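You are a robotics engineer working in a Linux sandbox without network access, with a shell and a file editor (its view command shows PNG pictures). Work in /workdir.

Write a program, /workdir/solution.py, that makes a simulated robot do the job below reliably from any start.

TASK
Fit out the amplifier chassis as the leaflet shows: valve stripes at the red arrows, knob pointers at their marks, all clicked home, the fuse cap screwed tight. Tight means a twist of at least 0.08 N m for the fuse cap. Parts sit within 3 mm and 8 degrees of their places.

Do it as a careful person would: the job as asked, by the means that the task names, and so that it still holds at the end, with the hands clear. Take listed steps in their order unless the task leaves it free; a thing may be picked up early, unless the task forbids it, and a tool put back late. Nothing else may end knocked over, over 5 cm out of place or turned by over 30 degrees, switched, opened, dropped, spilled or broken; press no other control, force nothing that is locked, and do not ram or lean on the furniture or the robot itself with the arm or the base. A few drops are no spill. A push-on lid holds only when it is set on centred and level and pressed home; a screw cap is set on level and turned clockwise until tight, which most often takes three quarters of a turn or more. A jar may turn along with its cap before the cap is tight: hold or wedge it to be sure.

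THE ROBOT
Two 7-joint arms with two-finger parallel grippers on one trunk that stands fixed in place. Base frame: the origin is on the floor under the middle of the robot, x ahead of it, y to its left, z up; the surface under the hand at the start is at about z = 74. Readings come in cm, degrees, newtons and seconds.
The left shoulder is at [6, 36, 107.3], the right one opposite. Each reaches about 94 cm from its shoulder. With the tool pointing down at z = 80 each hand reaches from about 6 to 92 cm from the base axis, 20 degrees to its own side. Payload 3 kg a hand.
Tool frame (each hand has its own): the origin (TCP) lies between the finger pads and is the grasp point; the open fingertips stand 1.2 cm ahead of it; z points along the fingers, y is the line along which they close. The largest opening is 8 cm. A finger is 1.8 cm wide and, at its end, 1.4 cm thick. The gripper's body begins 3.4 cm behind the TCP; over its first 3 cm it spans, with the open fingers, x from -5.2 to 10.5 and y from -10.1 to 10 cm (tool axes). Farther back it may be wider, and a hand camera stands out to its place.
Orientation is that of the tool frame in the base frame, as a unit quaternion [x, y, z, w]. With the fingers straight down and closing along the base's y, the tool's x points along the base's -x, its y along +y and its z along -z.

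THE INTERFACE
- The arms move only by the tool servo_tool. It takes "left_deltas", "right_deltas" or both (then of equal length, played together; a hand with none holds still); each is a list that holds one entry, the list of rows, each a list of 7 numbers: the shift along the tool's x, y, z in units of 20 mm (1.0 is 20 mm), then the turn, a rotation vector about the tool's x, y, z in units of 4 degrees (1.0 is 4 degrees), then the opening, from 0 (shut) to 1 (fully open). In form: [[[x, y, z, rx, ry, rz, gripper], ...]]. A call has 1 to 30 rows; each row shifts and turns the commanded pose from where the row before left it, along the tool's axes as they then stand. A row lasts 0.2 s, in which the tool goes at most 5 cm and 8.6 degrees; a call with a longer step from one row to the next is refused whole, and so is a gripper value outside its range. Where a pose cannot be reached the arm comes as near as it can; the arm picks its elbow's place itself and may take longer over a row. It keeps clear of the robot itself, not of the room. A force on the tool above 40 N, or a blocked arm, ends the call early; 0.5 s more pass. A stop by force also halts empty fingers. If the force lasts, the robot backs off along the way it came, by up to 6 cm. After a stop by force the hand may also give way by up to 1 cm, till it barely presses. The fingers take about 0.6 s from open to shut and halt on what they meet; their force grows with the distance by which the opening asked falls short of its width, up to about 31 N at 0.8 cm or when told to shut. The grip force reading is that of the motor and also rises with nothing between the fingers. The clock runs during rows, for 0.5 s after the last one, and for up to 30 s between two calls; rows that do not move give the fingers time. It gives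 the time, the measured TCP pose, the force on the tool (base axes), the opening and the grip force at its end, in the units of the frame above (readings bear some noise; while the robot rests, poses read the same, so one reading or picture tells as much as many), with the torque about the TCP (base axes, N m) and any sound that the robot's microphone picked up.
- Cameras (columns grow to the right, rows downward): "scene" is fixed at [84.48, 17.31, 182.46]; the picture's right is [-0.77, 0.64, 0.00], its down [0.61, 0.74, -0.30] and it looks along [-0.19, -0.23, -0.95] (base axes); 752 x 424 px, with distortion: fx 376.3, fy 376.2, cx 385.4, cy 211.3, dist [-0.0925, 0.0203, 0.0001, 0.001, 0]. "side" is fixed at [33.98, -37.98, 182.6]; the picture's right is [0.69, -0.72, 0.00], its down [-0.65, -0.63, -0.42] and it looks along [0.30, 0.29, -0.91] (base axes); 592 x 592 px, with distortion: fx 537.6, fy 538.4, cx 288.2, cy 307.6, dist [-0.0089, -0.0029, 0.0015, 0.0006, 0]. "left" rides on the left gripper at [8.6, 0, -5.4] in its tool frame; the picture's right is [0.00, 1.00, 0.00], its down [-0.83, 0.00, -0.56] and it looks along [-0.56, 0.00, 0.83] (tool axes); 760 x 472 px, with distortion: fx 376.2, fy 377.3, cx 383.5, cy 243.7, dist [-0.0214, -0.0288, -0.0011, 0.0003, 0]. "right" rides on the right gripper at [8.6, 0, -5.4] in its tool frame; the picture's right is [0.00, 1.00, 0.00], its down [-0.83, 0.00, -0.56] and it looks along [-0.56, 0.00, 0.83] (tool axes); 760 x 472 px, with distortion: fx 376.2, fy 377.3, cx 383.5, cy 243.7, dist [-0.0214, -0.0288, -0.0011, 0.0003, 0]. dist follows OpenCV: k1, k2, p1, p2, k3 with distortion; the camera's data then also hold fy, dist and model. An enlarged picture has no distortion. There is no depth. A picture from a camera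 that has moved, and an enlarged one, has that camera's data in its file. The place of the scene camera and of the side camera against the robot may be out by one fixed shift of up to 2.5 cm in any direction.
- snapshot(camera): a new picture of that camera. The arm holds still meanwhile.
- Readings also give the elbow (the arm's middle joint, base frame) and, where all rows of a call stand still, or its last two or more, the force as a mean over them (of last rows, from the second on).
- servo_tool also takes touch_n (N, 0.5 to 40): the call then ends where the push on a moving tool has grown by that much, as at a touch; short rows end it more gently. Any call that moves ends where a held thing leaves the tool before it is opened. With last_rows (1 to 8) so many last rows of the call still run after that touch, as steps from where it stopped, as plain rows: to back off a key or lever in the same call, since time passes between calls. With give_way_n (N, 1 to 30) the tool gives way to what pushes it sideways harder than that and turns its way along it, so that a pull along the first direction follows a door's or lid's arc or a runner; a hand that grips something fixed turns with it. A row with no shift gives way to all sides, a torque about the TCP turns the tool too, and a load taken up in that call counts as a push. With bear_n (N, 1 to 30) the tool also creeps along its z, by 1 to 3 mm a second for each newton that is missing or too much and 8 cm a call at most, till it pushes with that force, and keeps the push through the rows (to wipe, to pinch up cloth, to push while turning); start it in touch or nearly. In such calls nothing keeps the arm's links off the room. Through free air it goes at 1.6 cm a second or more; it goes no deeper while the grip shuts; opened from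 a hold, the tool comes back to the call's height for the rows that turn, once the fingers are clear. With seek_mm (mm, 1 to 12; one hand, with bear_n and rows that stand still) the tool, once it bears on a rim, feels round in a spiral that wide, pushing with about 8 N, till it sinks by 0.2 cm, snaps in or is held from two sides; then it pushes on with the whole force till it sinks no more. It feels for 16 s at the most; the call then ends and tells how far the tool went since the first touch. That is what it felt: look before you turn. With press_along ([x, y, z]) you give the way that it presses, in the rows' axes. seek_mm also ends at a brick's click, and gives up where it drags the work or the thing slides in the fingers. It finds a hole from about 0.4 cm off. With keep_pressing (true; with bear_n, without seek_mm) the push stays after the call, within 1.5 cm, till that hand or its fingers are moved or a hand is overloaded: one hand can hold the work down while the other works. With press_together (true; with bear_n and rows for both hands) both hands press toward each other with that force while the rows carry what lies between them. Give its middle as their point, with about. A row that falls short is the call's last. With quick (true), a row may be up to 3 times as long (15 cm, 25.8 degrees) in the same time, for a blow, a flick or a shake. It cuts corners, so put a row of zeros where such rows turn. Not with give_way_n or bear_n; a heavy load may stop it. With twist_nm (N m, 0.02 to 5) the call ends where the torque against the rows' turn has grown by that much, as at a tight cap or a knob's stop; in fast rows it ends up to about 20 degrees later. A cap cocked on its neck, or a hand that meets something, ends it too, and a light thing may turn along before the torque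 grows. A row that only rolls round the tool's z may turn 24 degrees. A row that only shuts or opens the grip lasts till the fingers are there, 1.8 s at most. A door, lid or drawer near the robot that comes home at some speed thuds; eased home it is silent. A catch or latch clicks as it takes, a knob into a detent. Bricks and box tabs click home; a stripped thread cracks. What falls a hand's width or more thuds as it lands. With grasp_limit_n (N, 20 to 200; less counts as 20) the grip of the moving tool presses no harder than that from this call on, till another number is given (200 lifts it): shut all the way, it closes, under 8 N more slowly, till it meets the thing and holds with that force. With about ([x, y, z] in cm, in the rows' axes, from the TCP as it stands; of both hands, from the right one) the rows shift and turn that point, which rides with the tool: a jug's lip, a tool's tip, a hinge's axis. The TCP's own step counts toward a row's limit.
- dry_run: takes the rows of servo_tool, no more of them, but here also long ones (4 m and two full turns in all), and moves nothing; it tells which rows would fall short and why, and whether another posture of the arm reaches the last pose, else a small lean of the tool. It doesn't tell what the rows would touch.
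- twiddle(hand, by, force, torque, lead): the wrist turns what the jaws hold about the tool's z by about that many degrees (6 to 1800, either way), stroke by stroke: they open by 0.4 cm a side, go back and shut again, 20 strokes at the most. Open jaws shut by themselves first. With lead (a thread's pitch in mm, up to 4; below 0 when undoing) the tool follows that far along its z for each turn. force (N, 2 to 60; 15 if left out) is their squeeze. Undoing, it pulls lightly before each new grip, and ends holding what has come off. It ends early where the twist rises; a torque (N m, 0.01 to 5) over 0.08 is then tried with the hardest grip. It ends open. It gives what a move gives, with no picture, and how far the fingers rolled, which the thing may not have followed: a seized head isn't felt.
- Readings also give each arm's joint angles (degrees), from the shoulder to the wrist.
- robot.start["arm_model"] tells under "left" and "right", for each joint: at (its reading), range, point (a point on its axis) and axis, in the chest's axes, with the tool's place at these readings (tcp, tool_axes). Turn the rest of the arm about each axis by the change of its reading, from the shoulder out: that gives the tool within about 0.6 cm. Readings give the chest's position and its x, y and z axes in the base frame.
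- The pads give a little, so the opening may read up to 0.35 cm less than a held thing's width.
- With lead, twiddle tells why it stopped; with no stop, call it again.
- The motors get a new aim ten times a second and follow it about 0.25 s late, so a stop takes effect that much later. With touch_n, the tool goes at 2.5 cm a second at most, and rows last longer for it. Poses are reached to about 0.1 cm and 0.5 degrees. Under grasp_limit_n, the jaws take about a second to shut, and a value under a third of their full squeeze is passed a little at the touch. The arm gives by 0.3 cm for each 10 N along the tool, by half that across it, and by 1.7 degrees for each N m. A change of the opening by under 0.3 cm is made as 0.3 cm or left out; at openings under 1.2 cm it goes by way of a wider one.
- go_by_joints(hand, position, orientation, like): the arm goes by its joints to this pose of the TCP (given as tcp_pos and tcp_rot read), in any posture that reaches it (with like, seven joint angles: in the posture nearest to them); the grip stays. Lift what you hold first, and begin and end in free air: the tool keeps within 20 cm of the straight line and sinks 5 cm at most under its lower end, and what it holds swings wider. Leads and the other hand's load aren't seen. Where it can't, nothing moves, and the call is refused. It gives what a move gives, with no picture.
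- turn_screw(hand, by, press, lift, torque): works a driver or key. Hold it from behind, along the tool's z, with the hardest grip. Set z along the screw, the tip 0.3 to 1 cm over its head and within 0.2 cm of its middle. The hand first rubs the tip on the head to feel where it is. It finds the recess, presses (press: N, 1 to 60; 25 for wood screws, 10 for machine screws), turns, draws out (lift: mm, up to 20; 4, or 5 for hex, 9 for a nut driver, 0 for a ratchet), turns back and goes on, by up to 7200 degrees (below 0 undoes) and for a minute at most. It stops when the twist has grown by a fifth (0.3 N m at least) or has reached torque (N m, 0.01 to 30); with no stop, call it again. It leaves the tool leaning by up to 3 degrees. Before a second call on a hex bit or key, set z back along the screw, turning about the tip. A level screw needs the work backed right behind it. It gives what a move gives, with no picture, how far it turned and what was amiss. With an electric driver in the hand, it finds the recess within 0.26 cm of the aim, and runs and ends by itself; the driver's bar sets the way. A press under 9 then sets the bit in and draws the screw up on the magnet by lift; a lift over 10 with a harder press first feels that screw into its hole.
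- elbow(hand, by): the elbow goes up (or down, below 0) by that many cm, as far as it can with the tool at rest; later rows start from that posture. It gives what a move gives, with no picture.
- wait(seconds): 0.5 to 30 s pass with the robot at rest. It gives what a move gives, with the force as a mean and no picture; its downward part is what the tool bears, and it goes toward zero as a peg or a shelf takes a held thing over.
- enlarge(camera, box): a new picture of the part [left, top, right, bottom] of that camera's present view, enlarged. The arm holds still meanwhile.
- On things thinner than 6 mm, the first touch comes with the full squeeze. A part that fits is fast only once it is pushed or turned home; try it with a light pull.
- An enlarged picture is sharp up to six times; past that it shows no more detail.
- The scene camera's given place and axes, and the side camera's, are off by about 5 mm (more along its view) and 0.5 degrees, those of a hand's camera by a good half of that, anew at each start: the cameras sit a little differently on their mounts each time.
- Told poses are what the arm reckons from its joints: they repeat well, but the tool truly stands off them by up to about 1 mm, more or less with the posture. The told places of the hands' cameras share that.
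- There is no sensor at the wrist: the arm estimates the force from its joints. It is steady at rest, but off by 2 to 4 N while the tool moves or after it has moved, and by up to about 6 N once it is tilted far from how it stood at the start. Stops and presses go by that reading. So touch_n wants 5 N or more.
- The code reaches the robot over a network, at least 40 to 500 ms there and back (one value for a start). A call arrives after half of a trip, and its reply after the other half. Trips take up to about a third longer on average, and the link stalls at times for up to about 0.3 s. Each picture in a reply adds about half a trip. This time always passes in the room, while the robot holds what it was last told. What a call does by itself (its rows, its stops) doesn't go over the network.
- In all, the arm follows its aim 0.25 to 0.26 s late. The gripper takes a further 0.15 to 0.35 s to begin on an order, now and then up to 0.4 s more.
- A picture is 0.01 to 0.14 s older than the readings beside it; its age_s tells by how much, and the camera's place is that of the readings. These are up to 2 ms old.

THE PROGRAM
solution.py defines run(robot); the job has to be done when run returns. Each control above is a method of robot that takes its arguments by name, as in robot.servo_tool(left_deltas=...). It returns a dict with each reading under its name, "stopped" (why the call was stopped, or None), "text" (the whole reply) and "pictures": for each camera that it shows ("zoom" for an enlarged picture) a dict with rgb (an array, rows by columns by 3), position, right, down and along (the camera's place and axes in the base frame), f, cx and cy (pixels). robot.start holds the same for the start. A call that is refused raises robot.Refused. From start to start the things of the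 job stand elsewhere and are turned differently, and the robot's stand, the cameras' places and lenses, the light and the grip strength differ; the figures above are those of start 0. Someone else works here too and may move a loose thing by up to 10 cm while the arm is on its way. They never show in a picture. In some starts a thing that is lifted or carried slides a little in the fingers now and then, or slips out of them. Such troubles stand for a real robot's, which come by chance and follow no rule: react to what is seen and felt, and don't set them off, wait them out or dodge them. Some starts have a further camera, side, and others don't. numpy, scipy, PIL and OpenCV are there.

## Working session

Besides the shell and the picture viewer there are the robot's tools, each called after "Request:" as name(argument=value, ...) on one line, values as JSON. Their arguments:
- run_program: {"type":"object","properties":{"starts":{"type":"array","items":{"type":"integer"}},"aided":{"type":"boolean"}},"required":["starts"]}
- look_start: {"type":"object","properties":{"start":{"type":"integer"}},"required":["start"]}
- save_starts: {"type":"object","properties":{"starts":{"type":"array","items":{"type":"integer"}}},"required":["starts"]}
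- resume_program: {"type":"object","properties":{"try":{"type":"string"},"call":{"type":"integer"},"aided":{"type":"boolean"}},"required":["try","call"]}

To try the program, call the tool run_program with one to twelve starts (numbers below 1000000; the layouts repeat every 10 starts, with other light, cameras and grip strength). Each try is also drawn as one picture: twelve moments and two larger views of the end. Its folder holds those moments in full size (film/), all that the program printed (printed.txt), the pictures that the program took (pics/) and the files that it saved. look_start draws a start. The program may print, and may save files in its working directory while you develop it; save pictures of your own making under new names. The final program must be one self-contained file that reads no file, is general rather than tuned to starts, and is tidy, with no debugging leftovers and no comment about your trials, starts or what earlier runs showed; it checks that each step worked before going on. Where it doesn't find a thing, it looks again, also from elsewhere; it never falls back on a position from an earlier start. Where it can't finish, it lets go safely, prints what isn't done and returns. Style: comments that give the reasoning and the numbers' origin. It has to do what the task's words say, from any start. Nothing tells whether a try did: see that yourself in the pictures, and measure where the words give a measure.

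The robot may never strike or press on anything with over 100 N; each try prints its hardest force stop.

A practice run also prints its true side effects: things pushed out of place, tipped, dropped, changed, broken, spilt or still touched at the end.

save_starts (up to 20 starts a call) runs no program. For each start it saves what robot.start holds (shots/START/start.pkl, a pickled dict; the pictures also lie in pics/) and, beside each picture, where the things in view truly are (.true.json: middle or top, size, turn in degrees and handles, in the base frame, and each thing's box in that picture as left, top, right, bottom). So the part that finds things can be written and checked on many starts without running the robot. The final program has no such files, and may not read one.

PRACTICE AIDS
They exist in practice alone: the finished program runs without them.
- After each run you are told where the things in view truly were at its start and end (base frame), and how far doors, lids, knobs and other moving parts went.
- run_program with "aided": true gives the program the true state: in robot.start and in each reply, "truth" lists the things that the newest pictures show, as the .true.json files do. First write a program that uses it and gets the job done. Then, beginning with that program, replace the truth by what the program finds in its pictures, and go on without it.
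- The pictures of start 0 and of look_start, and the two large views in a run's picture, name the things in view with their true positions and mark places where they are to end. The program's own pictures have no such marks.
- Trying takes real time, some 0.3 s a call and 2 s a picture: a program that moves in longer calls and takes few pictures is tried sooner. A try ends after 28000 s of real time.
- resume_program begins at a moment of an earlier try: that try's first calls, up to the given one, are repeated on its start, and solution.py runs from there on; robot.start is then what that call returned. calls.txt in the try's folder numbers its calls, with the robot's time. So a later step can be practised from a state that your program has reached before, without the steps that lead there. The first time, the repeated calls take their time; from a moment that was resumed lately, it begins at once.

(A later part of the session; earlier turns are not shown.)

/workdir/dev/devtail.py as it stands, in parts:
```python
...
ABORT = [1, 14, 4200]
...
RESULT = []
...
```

View /workdir/pics/a.png

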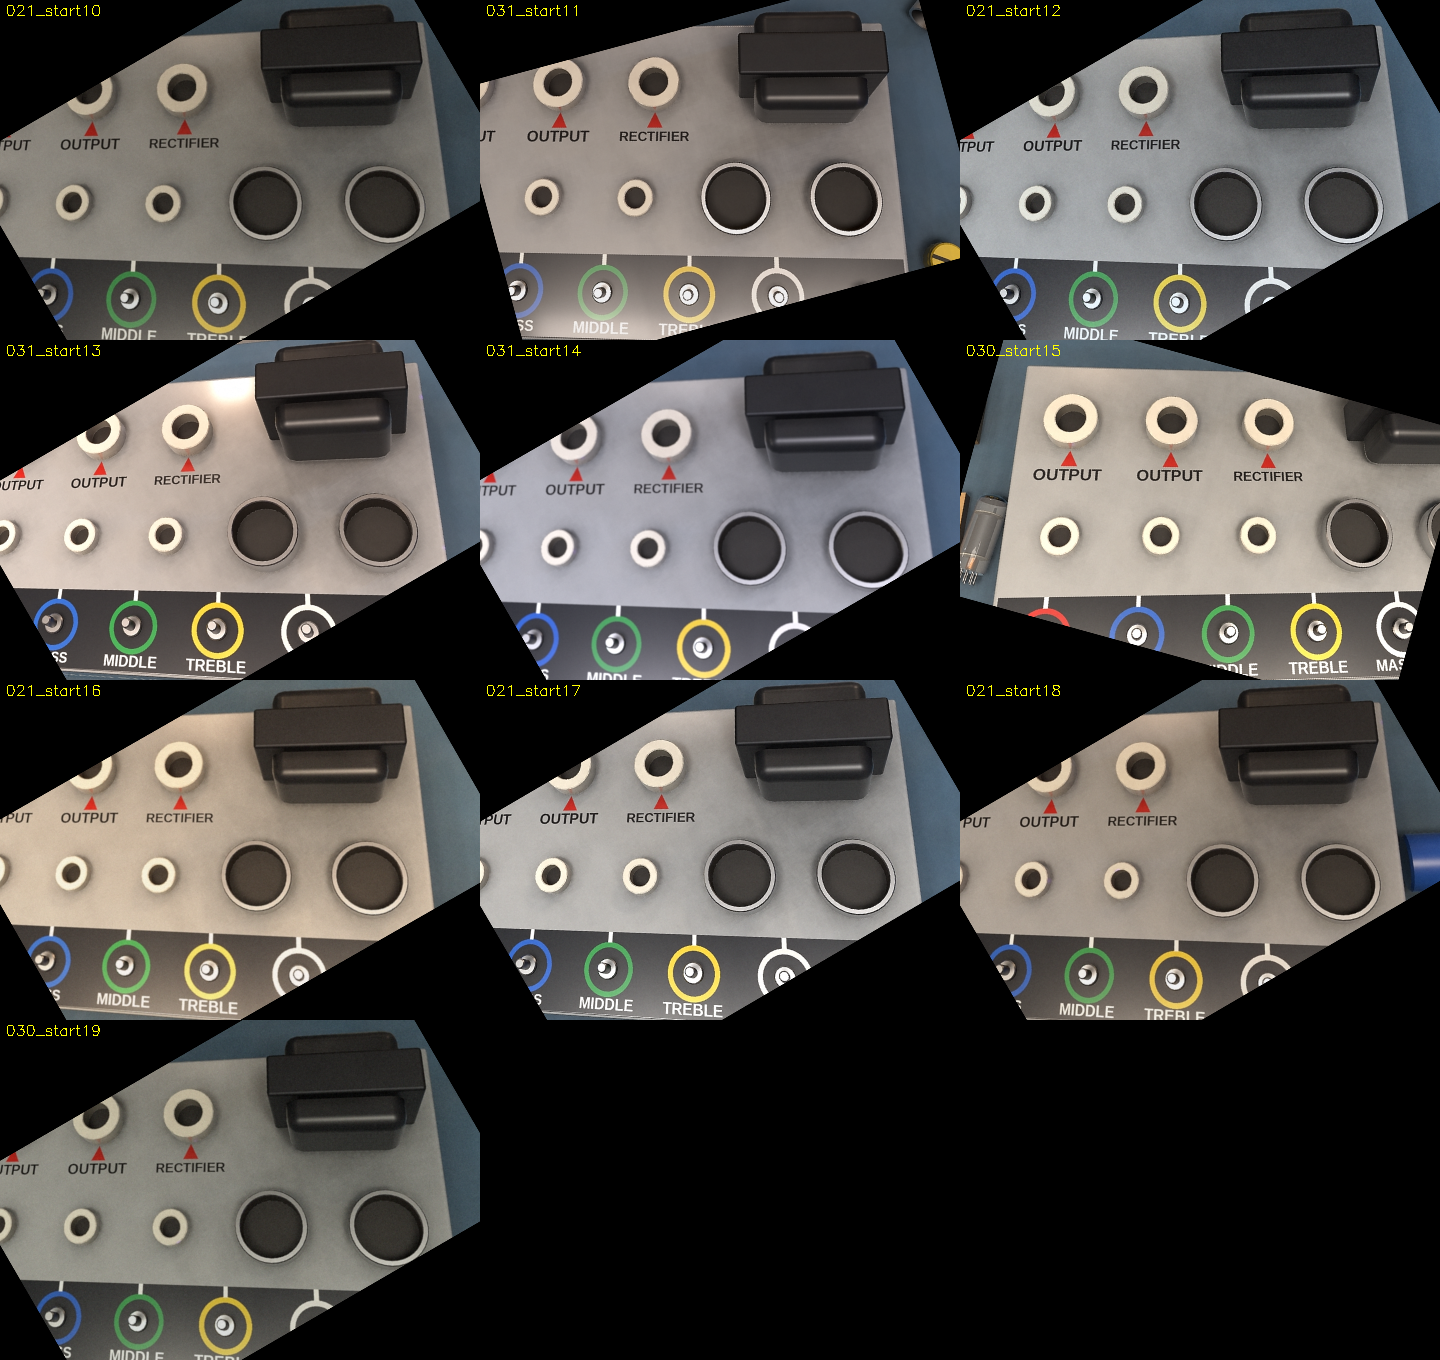

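Request:
run_program(starts=[29,26,20,22,27], aided=true)

```text
start 29: the program ran to its end; ended at 692 s after 283 calls; force stops 0; side effects: none; picture: runs/032_start29/film.png
truly, at the start (base frame, cm): amplifier chassis middle [71.5, -11.0, 80.1], turned -90.0 degrees; glass fuse middle [71.0, -50.0, 76.4], turned -90.0 degrees; small valve middle [71.0, 26.0, 78.1], turned -90.0 degrees; screening can middle [81.5, -34.0, 78.0], turned -90.0 degrees; small valve middle [71.0, 19.0, 78.1], turned -90.0 degrees; screening can middle [76.7, -38.3, 76.2], turned 93.0 degrees; small valve middle [75.3, 12.1, 75.8], turned 99.0 degrees; screening can middle [81.5, -48.0, 78.0], turned -90.0 degrees; output valve middle [80.0, 19.0, 79.7], turned -65.0 degrees; output valve middle [80.0, 12.0, 79.7], turned -110.0 degrees; rectifier valve middle [80.0, 26.0, 78.9], turned -55.0 degrees; filter capacitor middle [44.6, -33.3, 75.8], turned -23.0 degrees; filter capacitor middle [71.0, -45.8, 76.5], turned 18.0 degrees; red pointer knob middle [61.2, -44.6, 75.7], turned -114.0 degrees; blue pointer knob middle [53.6, 12.2, 74.9], turned -83.0 degrees; green pointer knob middle [59.0, 27.1, 75.7], turned 36.0 degrees
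truly, at the end (base frame, cm): amplifier chassis middle [71.5, -11.0, 80.1], turned -90.0 degrees; glass fuse middle [71.0, -50.0, 76.4], turned -90.0 degrees; small valve middle [69.7, 1.5, 82.4], turned 180.0 degrees; screening can middle [69.7, -4.5, 82.7], turned 171.0 degrees; small valve middle [69.6, -4.5, 82.5], turned 90.0 degrees; screening can middle [76.7, -37.9, 76.2], turned 82.0 degrees; small valve middle [75.1, 12.2, 75.8], turned 163.0 degrees; screening can middle [69.7, 1.5, 82.7], turned -142.0 degrees; output valve middle [77.0, 1.5, 84.3], turned -91.0 degrees; output valve middle [77.0, -5.0, 84.3], turned -90.0 degrees; rectifier valve middle [77.0, -11.5, 83.5], turned -91.0 degrees; filter capacitor middle [44.6, -33.3, 75.8], turned -23.0 degrees; filter capacitor middle [71.0, -46.0, 76.6], turned -88.0 degrees; red pointer knob middle [61.2, -44.6, 75.7], turned -114.0 degrees; blue pointer knob middle [53.6, 12.2, 74.9], turned -83.0 degrees; green pointer knob middle [59.0, 27.1, 75.7], turned 36.0 degrees
69.6, 1.4, 90.1] tilt 1 yaw -140.0
  chassis #247 n 267 (array([ 0.03, -0.01,  0.01]), 0.86)
    #249 t=606 r {'touch_n': 7.0} p=[69.63, 1.46, 87.63] F=[-0.1, -0.4, 0.8] o=2.66 g=38.5
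    #250 t=612 r {'touch_n': 7.0} p=[69.71, 1.49, 84.68] F=[-1.9, 0.5, 5.9] o=2.66 g=38.1
    #251 t=613 r {'touch_n': 7.0} p=[69.7, 1.48, 84.67] F=[-1.9, 1.0, 10.4] o=2.66 g=38.5
    #253 t=618 r {'touch_n': 33.0} p=[69.64, 1.49, 84.57] F=[-2.9, -0.1, 26.6] o=2.65 g=38.4 heard: snap
  press #254 ok True above -0.04 off [-0.01  0.01]
  study #257-259 screening can views 2 score 0.95/0.84 [69.66  1.45 82.66] tilt 0.0/-171 spin -50.0 marked False moved [-0.02 -0.02  0.03] off seat [ 0.   -0.01 -0.  ] | truth screening can [69.7, 1.5, 82.7] tilt 0 yaw -142.0
=== 7 screening can #259 t=628 real=461
  study #259-263 screening can views 2 score 0.90/0.70 [ 81.43 -34.04  78.01] tilt 0.0/171 spin 0.0 marked False moved [0.01 0.   0.  ]  | truth screening can [81.5, -34.0, 78.0] tilt 0 yaw -90.0
  move #263 right cost 2.6 lean 0/0 w 2.8 op 4.8 from [ 81.43 -34.04  80.56] to [69.67 -4.54 85.21] SEAT
  hover #266 score 0.85 shift [ 0.01 -0.06 -0.01]
    #268 t=654 r {'touch_n': 7.0} p=[81.39, -34.1, 80.46] F=[-0.8, 0.7, -0.7] o=4.75 g=0.1
  gripped #269 o=2.66 hold [ 0.08 -0.    2.45]
    #270 t=657 r {'touch_n': 20.0} p=[81.34, -34.07, 82.1] F=[-1.4, 0.5, -2.3] o=2.65 g=37.6
  held #272 score 0.94 shift [0.   0.03 0.01] spin 0.0 at [69.71 -4.45 89.74] | truth screening can [69.8, -4.4, 89.8] tilt 0 yaw 171.0
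  chassis #272 n 86 (array([-0.03, -0.01, -0.  ]), 0.88)
    #274 t=670 r {'touch_n': 7.0} p=[69.76, -4.48, 88.16] F=[0.2, 1.0, 0.9] o=2.65 g=37.9
    #275 t=677 r {'touch_n': 7.0} p=[69.81, -4.52, 85.18] F=[-1.9, 0.4, 6.8] o=2.65 g=37.1
    #276 t=679 r {'touch_n': 7.0} p=[69.82, -4.49, 85.19] F=[-0.9, 1.1, 1.8] o=2.65 g=37.1 stopped in row 4 (right hand): the force on the tool changed by as much as was asked; the commanded pose now lies on the row's line, as far along as the tool got
    #277 t=683 r {'touch_n': 33.0} p=[69.73, -4.53, 85.06] F=[1.1, 0.7, 25.5] o=2.64 g=38.0 heard: snap
  press #278 ok True above -0.06 off [ 0.   -0.02]
  study #281-283 screening can views 2 score 0.95/0.82 [69.62 -4.56 82.66] tilt 0.0/-145 spin -99.9 marked False moved [-0.05 -0.02  0.06] off seat [-0.04 -0.02 -0.  ] | truth screening can [69.7, -4.5, 82.7] tilt 0 yaw 171.0
=== 8 screening can #283 t=692 real=511
SEAT FAILED 8
ABORTED
RESULT +++++-++---------- troubles 1 t=692 real=511 calls=283

start 26: the program ran to its end; ended at 2329 s after 857 calls; force stops 0; side effects: none; picture: runs/032_start26/film.png
truly, at the start (base frame, cm): amplifier chassis middle [71.5, -11.0, 80.1], turned -90.0 degrees; glass fuse middle [71.0, -50.0, 76.4], turned -90.0 degrees; small valve middle [71.0, 26.0, 78.1], turned -90.0 degrees; screening can middle [83.0, -38.4, 76.2], turned -9.0 degrees; small valve middle [71.0, 19.0, 78.1], turned -90.0 degrees; screening can middle [76.1, -38.7, 76.2], turned 100.0 degrees; small valve middle [71.0, 12.0, 78.1], turned -90.0 degrees; screening can middle [81.5, -48.0, 78.0], turned -90.0 degrees; output valve middle [80.0, 19.0, 79.7], turned -65.0 degrees; output valve middle [75.2, 12.3, 76.3], turned -174.0 degrees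; rectifier valve middle [80.0, 26.0, 78.9], turned -55.0 degrees; filter capacitor middle [67.5, -32.4, 76.6], turned 86.0 degrees; filter capacitor middle [68.9, -39.1, 76.6], turned 174.0 degrees; red pointer knob middle [64.7, -42.4, 75.7], turned 127.0 degrees; blue pointer knob middle [57.7, 9.6, 75.7], turned -55.0 degrees; green pointer knob middle [58.4, 23.7, 75.7], turned -120.0 degrees
truly, at the end (base frame, cm): amplifier chassis middle [71.4, -11.0, 80.1], turned -90.0 degrees; glass fuse middle [63.8, -24.5, 81.0], turned -152.0 degrees; small valve middle [69.7, 1.5, 82.4], turned 180.0 degrees; screening can middle [69.6, -10.5, 82.7], turned -140.0 degrees; small valve middle [69.7, -4.5, 82.5], turned -121.0 degrees; screening can middle [69.7, -4.5, 82.7], turned -125.0 degrees; small valve middle [69.7, -10.5, 82.5], turned 161.0 degrees; screening can middle [69.7, 1.5, 82.7], turned -171.0 degrees; output valve middle [77.0, 1.6, 84.3], turned -91.0 degrees; output valve middle [77.0, -5.0, 84.3], turned -90.0 degrees; rectifier valve middle [77.0, -11.5, 83.4], turned -90.0 degrees; filter capacitor middle [69.6, -23.4, 82.3], turned -129.0 degrees; filter capacitor middle [69.6, -16.9, 82.3], turned 111.0 degrees; red pointer knob middle [64.2, 2.0, 80.6], turned -91.0 degrees; blue pointer knob middle [64.2, -3.3, 80.6], turned -90.0 degrees; green pointer knob middle [64.1, -8.6, 80.6], turned -89.0 degrees
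0.  ] | truth output valve [77.0, 1.6, 84.3] tilt 1 yaw -91.0
  study #808-812 screening can views 2 score 0.98/0.83 [69.66  1.56 82.66] tilt 0.0/179 spin -79.8 marked False moved [0.04 0.01 0.  ] off seat [ 0.01 -0.02 -0.  ] | truth screening can [69.7, 1.5, 82.7] tilt 0 yaw -171.0
  study #812-816 blue knob views 2 score 0.97/0.62 [64.14 -3.23 80.56] tilt 0.0/-134 spin -0.2 marked True moved [ 0.01 -0.04  0.  ] off seat [-0.   -0.01 -0.  ] | truth blue pointer knob [64.2, -3.3, 80.6] tilt 0 yaw -90.0
  study #816-820 screening can views 2 score 0.96/0.81 [69.63 -4.42 82.66] tilt 0.0/166 spin 49.7 marked False moved [-0.   -0.02 -0.  ] off seat [-0.01 -0.01 -0.  ] | truth screening can [69.7, -4.5, 82.7] tilt 0 yaw -125.0
  study #820-824 output valve views 2 score 0.90 [77.   -5.02 84.26] tilt 0.0/-152 spin 178.9 marked True moved [ 0.05 -0.02 -0.  ] off seat [-0.04 -0.1  -0.  ] | truth output valve [77.0, -5.0, 84.3] tilt 1 yaw -90.0
  study #824-828 green knob views 2 score 0.97/0.65 [64.13 -8.52 80.56] tilt 0.0/-58 spin 0.6 marked True moved [ 0.05 -0.01  0.  ] off seat [-0.01 -0.01 -0.  ] | truth green pointer knob [64.1, -8.6, 80.6] tilt 0 yaw -89.0
  study #828-832 screening can views 2 score 0.95/0.81 [ 69.63 -10.45  82.66] tilt 0.0/-155 spin 169.8 marked False moved [ 0.01  0.   -0.  ] off seat [-0.01 -0.03 -0.  ] | truth screening can [69.6, -10.5, 82.7] tilt 0 yaw -140.0
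  study #832-838 rectifier valve views 3 score 0.62 [ 77.02 -11.47  83.45] tilt 0.0/-73 spin 179.5 marked True moved [ 0.03 -0.04 -0.  ] off seat [-0.02 -0.06 -0.01] | truth rectifier valve [77.0, -11.5, 83.4] tilt 0 yaw -90.0
  study #838-842 yellow knob views 2 score 0.99/0.68 [ 64.1  -13.85  80.56] tilt 0.0/-119 spin 1.6 marked True moved [-0.03 -0.06  0.  ] off seat [-0.04 -0.03  0.  ] 
  study #842-848 filter capacitor views 3 score 0.71/0.54 [ 69.54 -16.83  82.27] tilt 0.0/-162 spin -90.4 marked False moved [ 0.01 -0.03  0.01] off seat [-0.1  -0.11  0.01] | truth filter capacitor [69.6, -16.9, 82.3] tilt 2 yaw 111.0
  study #848-852 white knob views 2 score 0.86/0.63 [ 64.1  -19.14  80.56] tilt 0.0/-79 spin -0.4 marked True moved [-0.01 -0.01  0.  ] off seat [-0.04 -0.03  0.  ] 
  study #852-856 filter capacitor views 2 score 0.86/0.67 [ 69.57 -23.33  82.27] tilt 0.0/25 spin 69.8 marked False moved [ 0.02 -0.02 -0.  ] off seat [-0.06 -0.02  0.01] | truth filter capacitor [69.6, -23.4, 82.3] tilt 1 yaw -129.0
RESULT ++++++++++++++++++ troubles 0 t=2329 real=1529 calls=857

start 20: the program ran to its end; ended at 2914 s after 1068 calls; force stops 0; side effects: none; picture: runs/032_start20/film.png
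truly, at the start (base frame, cm): amplifier chassis middle [66.5, -1.0, 80.1], turned -90.0 degrees; glass fuse middle [66.0, -40.0, 76.4], turned -90.0 degrees; small valve middle [66.0, 36.0, 78.1], turned -90.0 degrees; screening can middle [71.1, -24.3, 76.2], turned 157.0 degrees; small valve middle [66.0, 29.0, 78.1], turned -90.0 degrees; screening can middle [76.5, -31.0, 78.0], turned -90.0 degrees; small valve middle [70.2, 23.6, 75.8], turned 166.0 degrees; screening can middle [78.9, -23.8, 76.2], turned 80.0 degrees; output valve middle [75.0, 29.0, 79.7], turned -65.0 degrees; output valve middle [79.9, 22.2, 76.3], turned -140.0 degrees; rectifier valve middle [75.0, 36.0, 78.9], turned -55.0 degrees; filter capacitor middle [66.5, -24.5, 77.7], turned -90.0 degrees; filter capacitor middle [40.0, -26.4, 75.8], turned 17.0 degrees; red pointer knob middle [53.6, -35.0, 75.7], turned -40.0 degrees; blue pointer knob middle [51.7, 22.4, 75.7], turned 109.0 degrees; green pointer knob middle [53.7, 38.5, 75.7], turned 49.0 degrees
truly, at the end (base frame, cm): amplifier chassis middle [66.5, -1.0, 80.1], turned -90.0 degrees; glass fuse middle [58.9, -14.5, 81.0], turned -98.0 degrees; small valve middle [64.7, 11.5, 82.4], turned 171.0 degrees; screening can middle [64.7, -0.5, 82.7], turned 145.0 degrees; small valve middle [64.7, 5.5, 82.5], turned 150.0 degrees; screening can middle [64.7, 11.5, 82.7], turned -90.0 degrees; small valve middle [64.7, -0.5, 82.5], turned -100.0 degrees; screening can middle [64.7, 5.5, 82.7], turned -134.0 degrees; output valve middle [72.1, 11.5, 84.2], turned -90.0 degrees; output valve middle [72.0, 5.0, 84.3], turned -90.0 degrees; rectifier valve middle [72.0, -1.5, 83.5], turned -92.0 degrees; filter capacitor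 middle [64.6, -6.8, 82.3], turned -170.0 degrees; filter capacitor middle [64.6, -13.3, 82.3], turned 57.0 degrees; red pointer knob middle [59.2, 12.0, 80.6], turned -90.0 degrees; blue pointer knob middle [59.2, 6.7, 80.6], turned -91.0 degrees; green pointer knob middle [59.2, 1.4, 80.6], turned -90.0 degrees
[ 0. -0. -0.] | truth output valve [72.1, 11.5, 84.2] tilt 0 yaw -90.0
  study #1013-1017 screening can views 2 score 0.97/0.77 [64.72 11.43 82.68] tilt 0.0/104 spin -0.0 marked False moved [ 0.04  0.03 -0.  ] off seat [ 0.01 -0.01 -0.  ] | truth screening can [64.7, 11.5, 82.7] tilt 0 yaw -90.0
  study #1017-1021 blue knob views 2 score 0.85/0.63 [59.23  6.61 80.58] tilt 0.0/-169 spin -0.5 marked True moved [-0.01 -0.03 -0.  ] off seat [ 0.   -0.02 -0.  ] | truth blue pointer knob [59.2, 6.7, 80.6] tilt 0 yaw -91.0
  study #1021-1025 screening can views 2 score 0.95/0.76 [64.72  5.44 82.68] tilt 0.0/93 spin -110.2 marked False moved [ 0.04 -0.    0.  ] off seat [-0.01  0.   -0.  ] | truth screening can [64.7, 5.5, 82.7] tilt 0 yaw -134.0
  study #1025-1029 output valve views 2 score 0.88 [72.06  4.96 84.28] tilt 0.0/156 spin 179.6 marked True moved [ 0.    0.01 -0.  ] off seat [-0.07  0.   -0.  ] | truth output valve [72.0, 5.0, 84.3] tilt 1 yaw -90.0
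  study #1029-1033 green knob views 2 score 0.98/0.68 [59.23  1.36 80.58] tilt 0.0/-40 spin -0.6 marked True moved [ 0.03  0.02 -0.  ] off seat [-0.01  0.03 -0.  ] | truth green pointer knob [59.2, 1.4, 80.6] tilt 0 yaw -90.0
  study #1033-1037 screening can views 2 score 0.95/0.80 [64.69 -0.57 82.68] tilt 0.0/54 spin -139.8 marked False moved [-0.01  0.    0.  ] off seat [-0.05 -0.01 -0.  ] | truth screening can [64.7, -0.5, 82.7] tilt 0 yaw 145.0
  study #1037-1043 rectifier valve views 3 score 0.57 [72.07 -1.49 83.48] tilt 0.0/112 spin 178.8 marked True moved [-0.02  0.03 -0.  ] off seat [-0.08  0.04 -0.  ] | truth rectifier valve [72.0, -1.5, 83.5] tilt 1 yaw -92.0
  study #1043-1047 yellow knob views 2 score 0.99/0.66 [59.21 -3.91 80.58] tilt 0.0/89 spin -0.1 marked True moved [0.   0.05 0.  ] off seat [-0.04  0.06 -0.  ] 
  study #1047-1054 filter capacitor views 3 score 0.62/0.56 [64.64 -6.86 82.28] tilt 0.0/52 spin -80.1 marked False moved [ 0.02 -0.03  0.  ] off seat [-0.12 -0.    0.  ] | truth filter capacitor [64.6, -6.8, 82.3] tilt 0 yaw -170.0
  study #1054-1058 white knob views 2 score 0.88/0.67 [59.21 -9.25 80.58] tilt 0.0/117 spin 0.4 marked True moved [0.03 0.02 0.  ] off seat [-0.05  0.02 -0.  ] 
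  study #1058-1065 filter capacitor views 3 score 0.66/0.57 [ 64.65 -13.38  82.29] tilt 0.0/107 spin 0.0 marked False moved [-0.01 -0.03  0.  ] off seat [-0.12  0.07  0.01] | truth filter capacitor [64.6, -13.3, 82.3] tilt 1 yaw 57.0
RESULT ++++++++++++++++++ troubles 5 t=2914 real=1881 calls=1068

start 22: the program ran to its end; ended at 2803 s after 939 calls; force stops 0; side effects: none; picture: runs/032_start22/film.png
truly, at the start (base frame, cm): amplifier chassis middle [71.5, -1.0, 80.1], turned -90.0 degrees; glass fuse middle [71.0, -40.0, 76.4], turned -90.0 degrees; small valve middle [71.0, 36.0, 78.1], turned -90.0 degrees; screening can middle [75.6, -28.9, 76.2], turned 172.0 degrees; small valve middle [71.0, 29.0, 78.1], turned -90.0 degrees; screening can middle [85.4, -28.3, 76.2], turned 10.0 degrees; small valve middle [62.7, 24.9, 75.8], turned 131.0 degrees; screening can middle [81.5, -38.0, 78.0], turned -90.0 degrees; output valve middle [80.0, 29.0, 79.7], turned -65.0 degrees; output valve middle [71.8, 21.6, 77.5], turned 107.0 degrees; rectifier valve middle [80.0, 36.0, 78.9], turned -55.0 degrees; filter capacitor middle [52.3, -21.1, 75.7], turned 121.0 degrees; filter capacitor middle [66.6, -21.2, 76.6], turned 93.0 degrees; red pointer knob middle [53.3, -33.5, 75.1], turned 96.0 degrees; blue pointer knob middle [56.3, 19.8, 75.7], turned 50.0 degrees; green pointer knob middle [60.7, 33.8, 75.7], turned 27.0 degrees
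truly, at the end (base frame, cm): amplifier chassis middle [71.5, -1.0, 80.1], turned -90.0 degrees; glass fuse middle [63.9, -14.5, 81.0], turned -90.0 degrees; small valve middle [69.7, 11.5, 82.5], turned -90.0 degrees; screening can middle [69.7, 5.5, 82.7], turned -36.0 degrees; small valve middle [69.7, 5.5, 82.4], turned 39.0 degrees; screening can middle [69.7, -0.5, 82.7], turned 82.0 degrees; small valve middle [69.7, -0.5, 82.4], turned -178.0 degrees; screening can middle [69.7, 11.5, 82.7], turned -90.0 degrees; output valve middle [77.0, 11.5, 84.3], turned -91.0 degrees; output valve middle [77.1, 5.0, 84.2], turned -90.0 degrees; rectifier valve middle [77.0, -1.4, 83.5], turned -90.0 degrees; filter capacitor middle [69.7, -6.8, 82.3], turned -113.0 degrees; filter capacitor middle [69.6, -13.4, 82.3], turned 3.0 degrees; red pointer knob middle [64.2, 12.0, 80.6], turned -90.0 degrees; blue pointer knob middle [64.2, 6.7, 80.6], turned -91.0 degrees; green pointer knob middle [64.2, 1.4, 80.6], turned -90.0 degrees
01 -0.08 -0.  ] off seat [-0.05  0.01 -0.  ] | truth output valve [77.0, 11.5, 84.3] tilt 1 yaw -91.0
  study #888-892 screening can views 2 score 0.95/0.79 [69.74 11.4  82.71] tilt 0.0/91 spin -0.0 marked False moved [0.02 0.01 0.  ] off seat [-0.   -0.01 -0.  ] | truth screening can [69.7, 11.5, 82.7] tilt 0 yaw -90.0
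  study #892-896 blue knob views 2 score 0.94/0.63 [64.23  6.62 80.61] tilt 0.0/180 spin -0.9 marked True moved [-0.07 -0.02 -0.  ] off seat [-0.02  0.01 -0.  ] | truth blue pointer knob [64.2, 6.7, 80.6] tilt 0 yaw -91.0
  study #896-900 screening can views 2 score 0.96/0.79 [69.74  5.41 82.71] tilt 0.0/115 spin 80.0 marked False moved [ 0.02 -0.   -0.  ] off seat [-0. -0. -0.] | truth screening can [69.7, 5.5, 82.7] tilt 0 yaw -36.0
  study #900-904 output valve views 2 score 0.80 [77.1   4.92 84.31] tilt 0.0/120 spin 179.8 marked True moved [0.03 0.04 0.  ] off seat [-0.05  0.   -0.  ] | truth output valve [77.1, 5.0, 84.2] tilt 0 yaw -90.0
  study #904-908 green knob views 2 score 0.97/0.66 [64.22  1.3  80.61] tilt 0.0/-171 spin -0.3 marked True moved [-0.03 -0.01 -0.  ] off seat [-0.03 -0.01 -0.  ] | truth green pointer knob [64.2, 1.4, 80.6] tilt 0 yaw -90.0
  study #908-912 screening can views 2 score 0.95/0.81 [69.72 -0.6  82.71] tilt 0.0/127 spin -0.5 marked False moved [-0.01 -0.04  0.  ] off seat [-0.03 -0.01 -0.  ] | truth screening can [69.7, -0.5, 82.7] tilt 0 yaw 82.0
  study #912-916 rectifier valve views 2 score 0.84 [77.07 -1.54 83.51] tilt 0.0/155 spin -178.0 marked True moved [ 0.   -0.01  0.1 ] off seat [-0.08  0.05 -0.  ] | truth rectifier valve [77.0, -1.4, 83.5] tilt 2 yaw -90.0
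  study #916-920 yellow knob views 2 score 0.99/0.66 [64.2  -3.99 80.61] tilt 0.0/164 spin 0.7 marked True moved [-0.01 -0.01  0.  ] off seat [-0.05  0.   -0.  ] 
  study #920-927 filter capacitor views 3 score 0.67/0.54 [69.74 -6.84 82.31] tilt 0.0/88 spin -150.3 marked False moved [ 0.01 -0.03  0.  ] off seat [-0.01  0.04  0.  ] | truth filter capacitor [69.7, -6.8, 82.3] tilt 0 yaw -113.0
  study #927-931 white knob views 2 score 0.88/0.65 [64.21 -9.28 80.61] tilt 0.0/-176 spin -0.2 marked True moved [-0.02  0.02 -0.  ] off seat [-0.04  0.01 -0.  ] 
  study #931-935 filter capacitor views 2 score 0.78/0.59 [ 69.69 -13.5   82.31] tilt 0.0/-65 spin 9.8 marked False moved [ 0.04 -0.03 -0.  ] off seat [-0.07 -0.02  0.  ] | truth filter capacitor [69.6, -13.4, 82.3] tilt 0 yaw 3.0
RESULT ++++++++++++++++++ troubles 0 t=2803 real=1754 calls=937

start 27: the program ran to its end; ended at 2021 s after 777 calls; force stops 0; side effects: none; picture: runs/032_start27/film.png
truly, at the start (base frame, cm): amplifier chassis middle [71.5, -11.0, 80.1], turned -90.0 degrees; glass fuse middle [71.0, -50.0, 76.4], turned -90.0 degrees; small valve middle [71.0, 26.0, 78.1], turned -90.0 degrees; screening can middle [81.5, -34.0, 78.0], turned -90.0 degrees; small valve middle [71.0, 19.0, 78.1], turned -90.0 degrees; screening can middle [81.5, -41.0, 78.0], turned -90.0 degrees; small valve middle [71.0, 12.0, 78.1], turned -90.0 degrees; screening can middle [76.0, -35.3, 76.2], turned 30.0 degrees; output valve middle [80.0, 19.0, 79.7], turned -65.0 degrees; output valve middle [80.0, 12.0, 79.7], turned -110.0 degrees; rectifier valve middle [80.0, 26.0, 78.9], turned -55.0 degrees; filter capacitor middle [53.3, -36.4, 76.2], turned -136.0 degrees; filter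 capacitor middle [69.9, -44.4, 76.6], turned 90.0 degrees; red pointer knob middle [61.6, -43.8, 75.7], turned 175.0 degrees; blue pointer knob middle [59.6, 14.6, 75.7], turned -13.0 degrees; green pointer knob middle [60.0, 28.2, 75.7], turned -174.0 degrees
truly, at the end (base frame, cm): amplifier chassis middle [71.4, -11.0, 80.1], turned -90.0 degrees; glass fuse middle [63.9, -24.5, 81.0], turned -90.0 degrees; small valve middle [69.7, -10.5, 82.5], turned 20.0 degrees; screening can middle [69.7, 1.5, 82.7], turned 91.0 degrees; small valve middle [69.6, 1.5, 82.5], turned -90.0 degrees; screening can middle [69.7, -4.5, 82.7], turned -20.0 degrees; small valve middle [69.6, -4.5, 82.5], turned -150.0 degrees; screening can middle [69.7, -10.5, 82.7], turned -66.0 degrees; output valve middle [77.0, 1.5, 84.3], turned -91.0 degrees; output valve middle [77.0, -5.0, 84.3], turned -94.0 degrees; rectifier valve middle [77.0, -11.4, 83.5], turned -91.0 degrees; filter capacitor middle [69.6, -16.8, 82.3], turned 134.0 degrees; filter capacitor middle [69.6, -23.4, 82.3], turned 21.0 degrees; red pointer knob middle [64.2, 2.0, 80.6], turned -90.0 degrees; blue pointer knob middle [64.2, -3.3, 80.6], turned -91.0 degrees; green pointer knob middle [64.2, -8.6, 80.6], turned -90.0 degrees
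ilt 1 yaw -94.0
  locate #715 from [ 71.42 -10.97  79.26] tilt 0.0/173 spin -0.0
  outline #719 score 0.68 [ 71.4  -11.    79.23] tilt 0.0/152 spin -0.0
  chassis #738 n 90 (array([-0.01, -0.  ,  0.  ]), 0.82)
  chassis #738 n 138 (array([-0.01,  0.  , -0.  ]), 0.86)
  chassis #738 n 120 (array([-0.03,  0.01,  0.  ]), 0.85)
  chassis #738 n 129 (array([-0.03, -0.01,  0.01]), 0.85)
  chassis #738 n 131 (array([0.02, 0.02, 0.  ]), 0.85)
  chassis #738 n 144 (array([-0.02, -0.02, -0.  ]), 0.87)
  chassis #738 n 128 (array([ 0.01, -0.03, -0.01]), 0.87)
  chassis #738 n 77 (array([ 0.05, -0.05,  0.  ]), 0.87)
  located #738 [ 71.42 -10.97  79.26] tilt 0.0/74 spin -0.0 | truth amplifier chassis [71.4, -11.0, 80.1] tilt 0 yaw -90.0
  study #738-742 output valve views 2 score 0.91 [76.98 -4.99 84.26] tilt 0.0/133 spin 176.0 marked True moved [ 0.   -0.03 -0.  ] off seat [-0.04 -0.02 -0.  ] | truth output valve [77.0, -5.0, 84.3] tilt 1 yaw -94.0
  study #742-746 green knob views 2 score 0.99/0.68 [64.11 -8.57 80.56] tilt 0.0/-112 spin -0.2 marked True moved [ 0.05 -0.01  0.  ] off seat [-0.   -0.01 -0.  ] | truth green pointer knob [64.2, -8.6, 80.6] tilt 0 yaw -90.0
  study #746-750 screening can views 2 score 0.96/0.86 [ 69.61 -10.48  82.66] tilt 0.0/-154 spin -160.4 marked False moved [-0.02  0.01  0.  ] off seat [-0.01 -0.01 -0.  ] | truth screening can [69.7, -10.5, 82.7] tilt 0 yaw -66.0
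  study #750-756 rectifier valve views 3 score 0.55 [ 76.95 -11.45  83.46] tilt 0.0/152 spin -179.1 marked True moved [ 0.01 -0.    0.  ] off seat [-0.06  0.02 -0.  ] | truth rectifier valve [77.0, -11.4, 83.5] tilt 2 yaw -91.0
  study #756-760 yellow knob views 2 score 0.99/0.66 [ 64.09 -13.89  80.56] tilt 0.0/169 spin 0.7 marked True moved [-0.02  0.01 -0.  ] off seat [-0.02 -0.02 -0.  ] 
  study #760-766 filter capacitor views 3 score 0.62/0.49 [ 69.55 -16.85  82.27] tilt 0.0/168 spin 170.0 marked False moved [ 0.05 -0.01 -0.  ] off seat [-0.06 -0.08  0.01] | truth filter capacitor [69.6, -16.8, 82.3] tilt 1 yaw 134.0
  study #766-770 white knob views 2 score 0.93/0.64 [ 64.08 -19.2   80.56] tilt 0.0/-143 spin -0.5 marked True moved [ 0.01 -0.02  0.  ] off seat [-0.03 -0.03 -0.  ] 
  study #770-776 filter capacitor views 3 score 0.71/0.61 [ 69.55 -23.36  82.26] tilt 0.0/84 spin 0.2 marked False moved [-0.01  0.01  0.  ] off seat [-0.06  0.01  0.  ] | truth filter capacitor [69.6, -23.4, 82.3] tilt 0 yaw 21.0
RESULT ++++++++++++++++++ troubles 2 t=2021 real=1402 calls=777
```

```bash
cd /workdir && cat > dev/brief.sh <<'EOF'
#!/bin/bash
for d in runs/$1_start*; do echo "== $d"; grep -E "set up|Trouble|SEAT FAILED|Not done|RESULT|Traceback|Error|ABORT|thud|crack" $d/printed.txt | cut -c1-${W:-150}; grep -E "===|press #" $d/printed.txt | awk '/===/{printf " [%s]", $2} /press/{printf " %s%s", ($4=="True"?"+":""), $6}'; echo; grep -c "'torque': 0.15" $d/printed.txt; done
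EOF
chmod +x dev/brief.sh; dev/brief.sh 032
```

```text
== runs/032_start20
  set up #28 [66.53 -1.08 79.28] tilt 0.0/-142 spin 0.1 [array([ 0.28, -0.38, -0.01]), array([-0.19, -0.05,  0.  ])] [array([ 0.16, -0.13,  0.12]), ar
Trouble: the small valve slipped out of the fingers.
Trouble: the screening can slipped out of the fingers.
Trouble: the screening can slipped out of the fingers.
Trouble: the chassis isn't where it was.
Trouble: the red knob slipped out of the fingers.
RESULT ++++++++++++++++++ troubles 5 t=2914 real=1881 calls=1068
 [0] +-0.12 [1] +-0.02 [2] +-0.13 [3] +-0.07 [4] +-0.16 [5] +-0.08 [6] +-0.09 [7] 0.73 0.81 0.83 0.77 +-0.06 [8] 0.78 0.81 +-0.08 [9] +0.01 [10] +0.05 [11] +0.53 [12] +0.20 [13] 1.04 1.03 1.04 1.02 1.02 1.00 1.02 1.03 +-0.09 [14] 0.90 0.99 +-0.18 [15] +-0.25 [16] +-0.23 [17] 0.95 0.93 0.95 +-0.14
17
== runs/032_start22
  set up #30 [71.54 -1.09 79.31] tilt 0.0/170 spin -0.0 [array([ 0.22, -0.03, -0.39]), array([-0.42,  0.16,  0.26])] [array([-0.21, -0.03,  0.21]), ar
RESULT ++++++++++++++++++ troubles 0 t=2803 real=1754 calls=937
 [0] +-0.12 [1] +-0.07 [2] +-0.05 [3] +-0.16 [4] +-0.08 [5] +-0.08 [6] 0.83 0.83 0.81 +-0.04 [7] +-0.05 [8] +-0.08 [9] +-0.00 [10] +0.01 [11] +0.46 [12] +0.31 [13] +-0.13 [14] +-0.12 [15] 0.94 1.02 +-0.20 [16] +-0.26 [17] 0.98 +-0.15
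18
== runs/032_start26
  set up #25 [ 71.5  -10.97  79.26] tilt 0.0/-162 spin 0.1 [array([0.12, 0.03, 0.39]), array([-0.01, -0.16,  0.37])] [array([ 0.12, -0.04,  0.09]), ar
RESULT ++++++++++++++++++ troubles 0 t=2329 real=1529 calls=857
 [0] +-0.06 [1] +-0.06 [2] +-0.03 [3] +-0.14 [4] +-0.07 [5] +-0.08 [6] +-0.06 [7] 0.86 0.86 +-0.08 [8] 0.80 0.70 +-0.27 [9] +0.05 [10] +0.03 [11] 2.21 +0.57 [12] +0.40 [13] +-0.13 [14] +-0.12 [15] +-0.06 [16] +-0.03 [17] +-0.21
17
== runs/032_start27
  set up #25 [ 71.46 -10.99  79.26] tilt 0.0/173 spin 0.0 [array([ 0.21, -0.09, -0.61]), array([ 0.01, -0.1 , -0.77])] [array([ 0.2 ,  0.02, -0.23]), 
Trouble: the fuse cap isn't where it was.
Trouble: the blue knob isn't where it was.
RESULT ++++++++++++++++++ troubles 2 t=2021 real=1402 calls=777
 [0] +-0.13 [1] +-0.11 [2] +-0.13 [3] +-0.10 [4] +-0.08 [5] +-0.06 [6] +-0.07 [7] +-0.12 [8] 0.71 0.75 0.80 +-0.08 [9] +0.04 [10] +-0.01 [11] +0.03 [12] +0.31 [13] +-0.07 [14] +-0.00 [15] +-0.01 [16] +-0.03 [17] 0.98 +-0.01
17
== runs/032_start29
  set up #25 [ 71.45 -11.05  79.26] tilt 0.0/158 spin 0.0 [array([ 0.13, -0.02,  0.21]), array([-0.16,  0.19, -0.33])] [array([ 0.06, -0.15,  0.18]), 
Trouble: the small valve can't be taken.
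SEAT FAILED 5
SEAT FAILED 8
ABORTED
RESULT +++++-++---------- troubles 1 t=692 real=511 calls=283
 [0] +-0.12 [1] +-0.12 [2] +-0.04 [3] +-0.14 [4] +-0.06 [5] [6] +-0.04 [7] +-0.06 [8]
0
```

```bash
cd /workdir && export OMP_NUM_THREADS=1 && sed -n '/=== 5 /,/=== 6 /p' runs/032_start29/printed.txt | cut -c1-250; ls runs/032_start29/*.pkl | grep world; cat dev/wp.py
```

```text
=== 5 small valve #229 t=547 real=404
  study #229-233 small valve views 2 score 0.83 [75.11 12.27 75.71] tilt 89.9/-107 spin -17.1 marked False moved [-0.01  0.05  0.01]  | truth small valve [75.1, 12.2, 75.8] tilt 90 yaw 163.0
Trouble: the small valve can't be taken.
SEAT FAILED 5
=== 6 screening can #233 t=557 real=410
runs/032_start29/world_233.pkl
exec(open('/workdir/dev/plan_t.py').read().split("if __name__")[0])
def load(path):
    ch,F,ground,fixed,bare,H,leaf=pickle.load(open(path,'rb'))
    B=Bench(ch); B.ground,B.fixed,B.bare,B.leaflet=ground,fixed,bare,leaf; B.holders=[(HOLDERS[i],p) for i,p in H]
    B.parts=[Part(KINDS[n],p) for n,p in F]
    for p in B.parts: B.put(p,p.pose); p.marked=p.tilt<45
    job=Job(R); job.bench=B; job.study=lambda part: setattr(part,'marked',part.tilt<45)
    return job,B
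def show(B):
    R_=Room(B)
    im=np.clip((R_.heights-74)*18,0,255).astype(np.uint8)[150:500,150:750][::-1,::-1]
    im=cv2.applyColorMap(im,cv2.COLORMAP_TURBO)
    cv2.imwrite('/workdir/pics/a.png',cv2.resize(im,None,fx=2,fy=2,interpolation=cv2.INTER_NEAREST))
def md(m):
    lean=lambda T:angle_between(axis_of(T),-UP)
    return None if m is None else f'{m.arm.side} cost {m.cost:.1f} lean {lean(m.start):.0f}/{lean(m.end):.0f} w {m.width:.1f} op {m.opening:.1f} {place_of(m.start)} -> {place_of(m.end)}'
```

```bash
cd /workdir && grep -nE -B4 -A4 "slipped out|chassis isn't" runs/032_start20/printed.txt | cut -c1-260
```

```text
94-    #215 t=583 l {'touch_n': 7.0} p=[65.98, 28.89, 79.71] F=[-0.6, -0.4, 0.2] o=3.93 g=0.1
95-  gripped #216 o=1.96 hold [ 0.01 -0.    1.61]
96-    #217 t=586 l {'touch_n': 20.0} p=[65.99, 28.83, 81.33] F=[0.1, 0.2, -1.2] o=1.96 g=32.7
97-    #218 t=587 l  p=[65.71, 25.19, 86.96] F=[0.4, 2.3, -0.5] o=0.0 g=23.6 stopped in row 6 (left hand): the held thing left the tool; the commanded pose is now the measured one
98:Trouble: the small valve slipped out of the fingers.
99-found 18 #226 t=604 real=429 chassis [66.56 -0.98 79.28] tilt 0.0/-142 spin -0.0 holders 3
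100-      fuse [ 66.01 -40.07  76.37] tilt 0.0/-140 spin -0.0 | truth glass fuse [66.0, -40.0, 76.4] tilt 0 yaw -90.0
101-      filter capacitor [ 66.53 -24.58  77.68] tilt 0.0/-55 spin -0.0 | truth filter capacitor [66.5, -24.5, 77.7] tilt 0 yaw -90.0
102-      filter capacitor [ 39.97 -26.5   75.78] tilt 90.1/-73 spin 16.7 | truth filter capacitor [40.0, -26.4, 75.8] tilt 90 yaw 17.0
--
199-  gripped #377 o=2.6 hold [ 1.   -0.    0.46]
200-    #378 t=1031 r {'touch_n': 20.0} p=[79.87, -24.12, 78.17] F=[1.1, -2.3, -2.4] o=2.6 g=32.3
201-  held #382 score 0.34 shift [ 0.   -0.03  0.  ] spin 0.0 at [44.98 -0.01 77.2 ] | truth screening can [45.0, -0.4, 75.9] tilt 79 yaw -87.0
202-    #383 t=1043 r {'touch_n': 5.0} p=[44.59, 0.96, 77.83] F=[1.9, 0.3, 12.0] o=0.0 g=24.9 stopped in row 7 (right hand): the force on the tool changed by as much as was asked; the commanded pose now lies on the row's line, as far along as the tool got
203:Trouble: the screening can slipped out of the fingers.
204-found 18 #394 t=1073 real=734 chassis [66.57 -1.05 79.28] tilt 0.0/-142 spin 0.1 holders 3
205-      fuse [ 66.01 -40.07  76.37] tilt 0.0/-140 spin -0.0 | truth glass fuse [66.0, -40.0, 76.4] tilt 0 yaw -90.0
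206-      filter capacitor [ 66.53 -24.58  77.68] tilt 0.0/-55 spin -0.0 | truth filter capacitor [66.5, -24.5, 77.7] tilt 0 yaw -90.0
207-      filter capacitor [ 39.97 -26.5   75.78] tilt 90.1/-73 spin 16.7 | truth filter capacitor [40.0, -26.4, 75.8] tilt 90 yaw 17.0
--
271-    #494 t=1385 r {'touch_n': 7.0} p=[44.76, 3.98, 79.31] F=[1.6, -1.8, -0.3] o=4.8 g=0.1
272-  gripped #495 o=2.69 hold [ 0.29 -0.    2.09]
273-    #496 t=1388 r {'touch_n': 20.0} p=[44.75, 3.99, 80.91] F=[1.5, -2.8, 0.6] o=2.69 g=32.5
274-    #497 t=1390 r  p=[47.84, 3.31, 83.28] F=[-0.6, -1.6, -3.0] o=0.0 g=24.6 stopped in row 7 (right hand): the held thing left the tool; the commanded pose is now the measured one
275:Trouble: the screening can slipped out of the fingers.
276-found 18 #507 t=1417 real=967 chassis [66.59 -1.04 79.28] tilt 0.0/-142 spin 0.1 holders 3
277-      fuse [ 66.01 -40.07  76.37] tilt 0.0/-140 spin -0.0 | truth glass fuse [66.0, -40.0, 76.4] tilt 0 yaw -90.0
278-      filter capacitor [ 66.53 -24.58  77.68] tilt 0.0/-55 spin -0.0 | truth filter capacitor [66.5, -24.5, 77.7] tilt 0 yaw -90.0
279-      filter capacitor [ 39.97 -26.5   75.78] tilt 90.1/-73 spin 16.7 | truth filter capacitor [40.0, -26.4, 75.8] tilt 90 yaw 17.0
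--
405-    #711 t=2015 r {'touch_n': 7.0} p=[59.07, 12.61, 82.66] F=[1.4, -0.9, -0.4] o=2.19 g=32.2 stopped in row 9 (right hand): the force on the tool changed by as much as was asked; the commanded pose now lies on the row's line, as far along as the tool got
406-  press #711 ok False above 1.03 off [0.05 0.06]
407-  held #714 score 0.91 shift [-0.01  0.02 -0.02] spin 0.3 at [59.09 12.18 82.92] | truth red pointer knob [59.1, 12.3, 83.0] tilt 0 yaw -90.0
408-  chassis #714 n 56 None
409:Trouble: the chassis isn't where it was.
410-  held #716 score 0.95 shift [-0.    0.03 -0.  ] spin -1.3 at [44.89 12.2  76.7 ] | truth red pointer knob [44.9, 12.2, 76.7] tilt 1 yaw -30.0
411-    #717 t=2028 r {'touch_n': 5.0} p=[44.85, 12.28, 75.87] F=[1.3, -1.8, -0.3] o=2.19 g=32.1 stopped in row 25 (right hand): the force on the tool changed by as much as was asked; the commanded pose now lies on the row's line, as far along as the tool got
412-  locate #719 from [66.49 -0.82 79.28] tilt 0.0/-142 spin 0.1
413-  outline #724 score 0.71 [66.72 -1.11 78.99] tilt 0.0/86 spin 0.3
--
434-    #818 t=2274 r {'touch_n': 7.0} p=[44.87, 12.2, 75.37] F=[0.9, -2.3, -0.3] o=4.19 g=0.0
435-  gripped #819 o=2.22 hold [-0.02 -0.    0.5 ]
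436-    #820 t=2278 r {'touch_n': 20.0} p=[44.77, 12.27, 76.96] F=[0.1, -2.2, -1.1] o=2.22 g=31.8
437-    #821 t=2281 r  p=[55.52, 11.97, 83.99] F=[1.2, -1.0, -0.4] o=0.0 g=25.3 stopped in row 11 (right hand): the held thing left the tool; the commanded pose is now the measured one
438:Trouble: the red knob slipped out of the fingers.
439-found 18 #831 t=2308 real=1548 chassis [66.52 -1.07 79.28] tilt 0.0/95 spin 0.1 holders 3
440-      yellow knob [ 58.86 -21.34  75.68] tilt 0.0/-172 spin 0.0 
441-      white knob [49.68 30.62 75.22] tilt 27.4/178 spin 0.6 
442-      green knob [53.73 38.43 75.68] tilt 0.0/-153 spin 0.8 | truth green pointer knob [53.7, 38.5, 75.7] tilt 0 yaw 49.0
```

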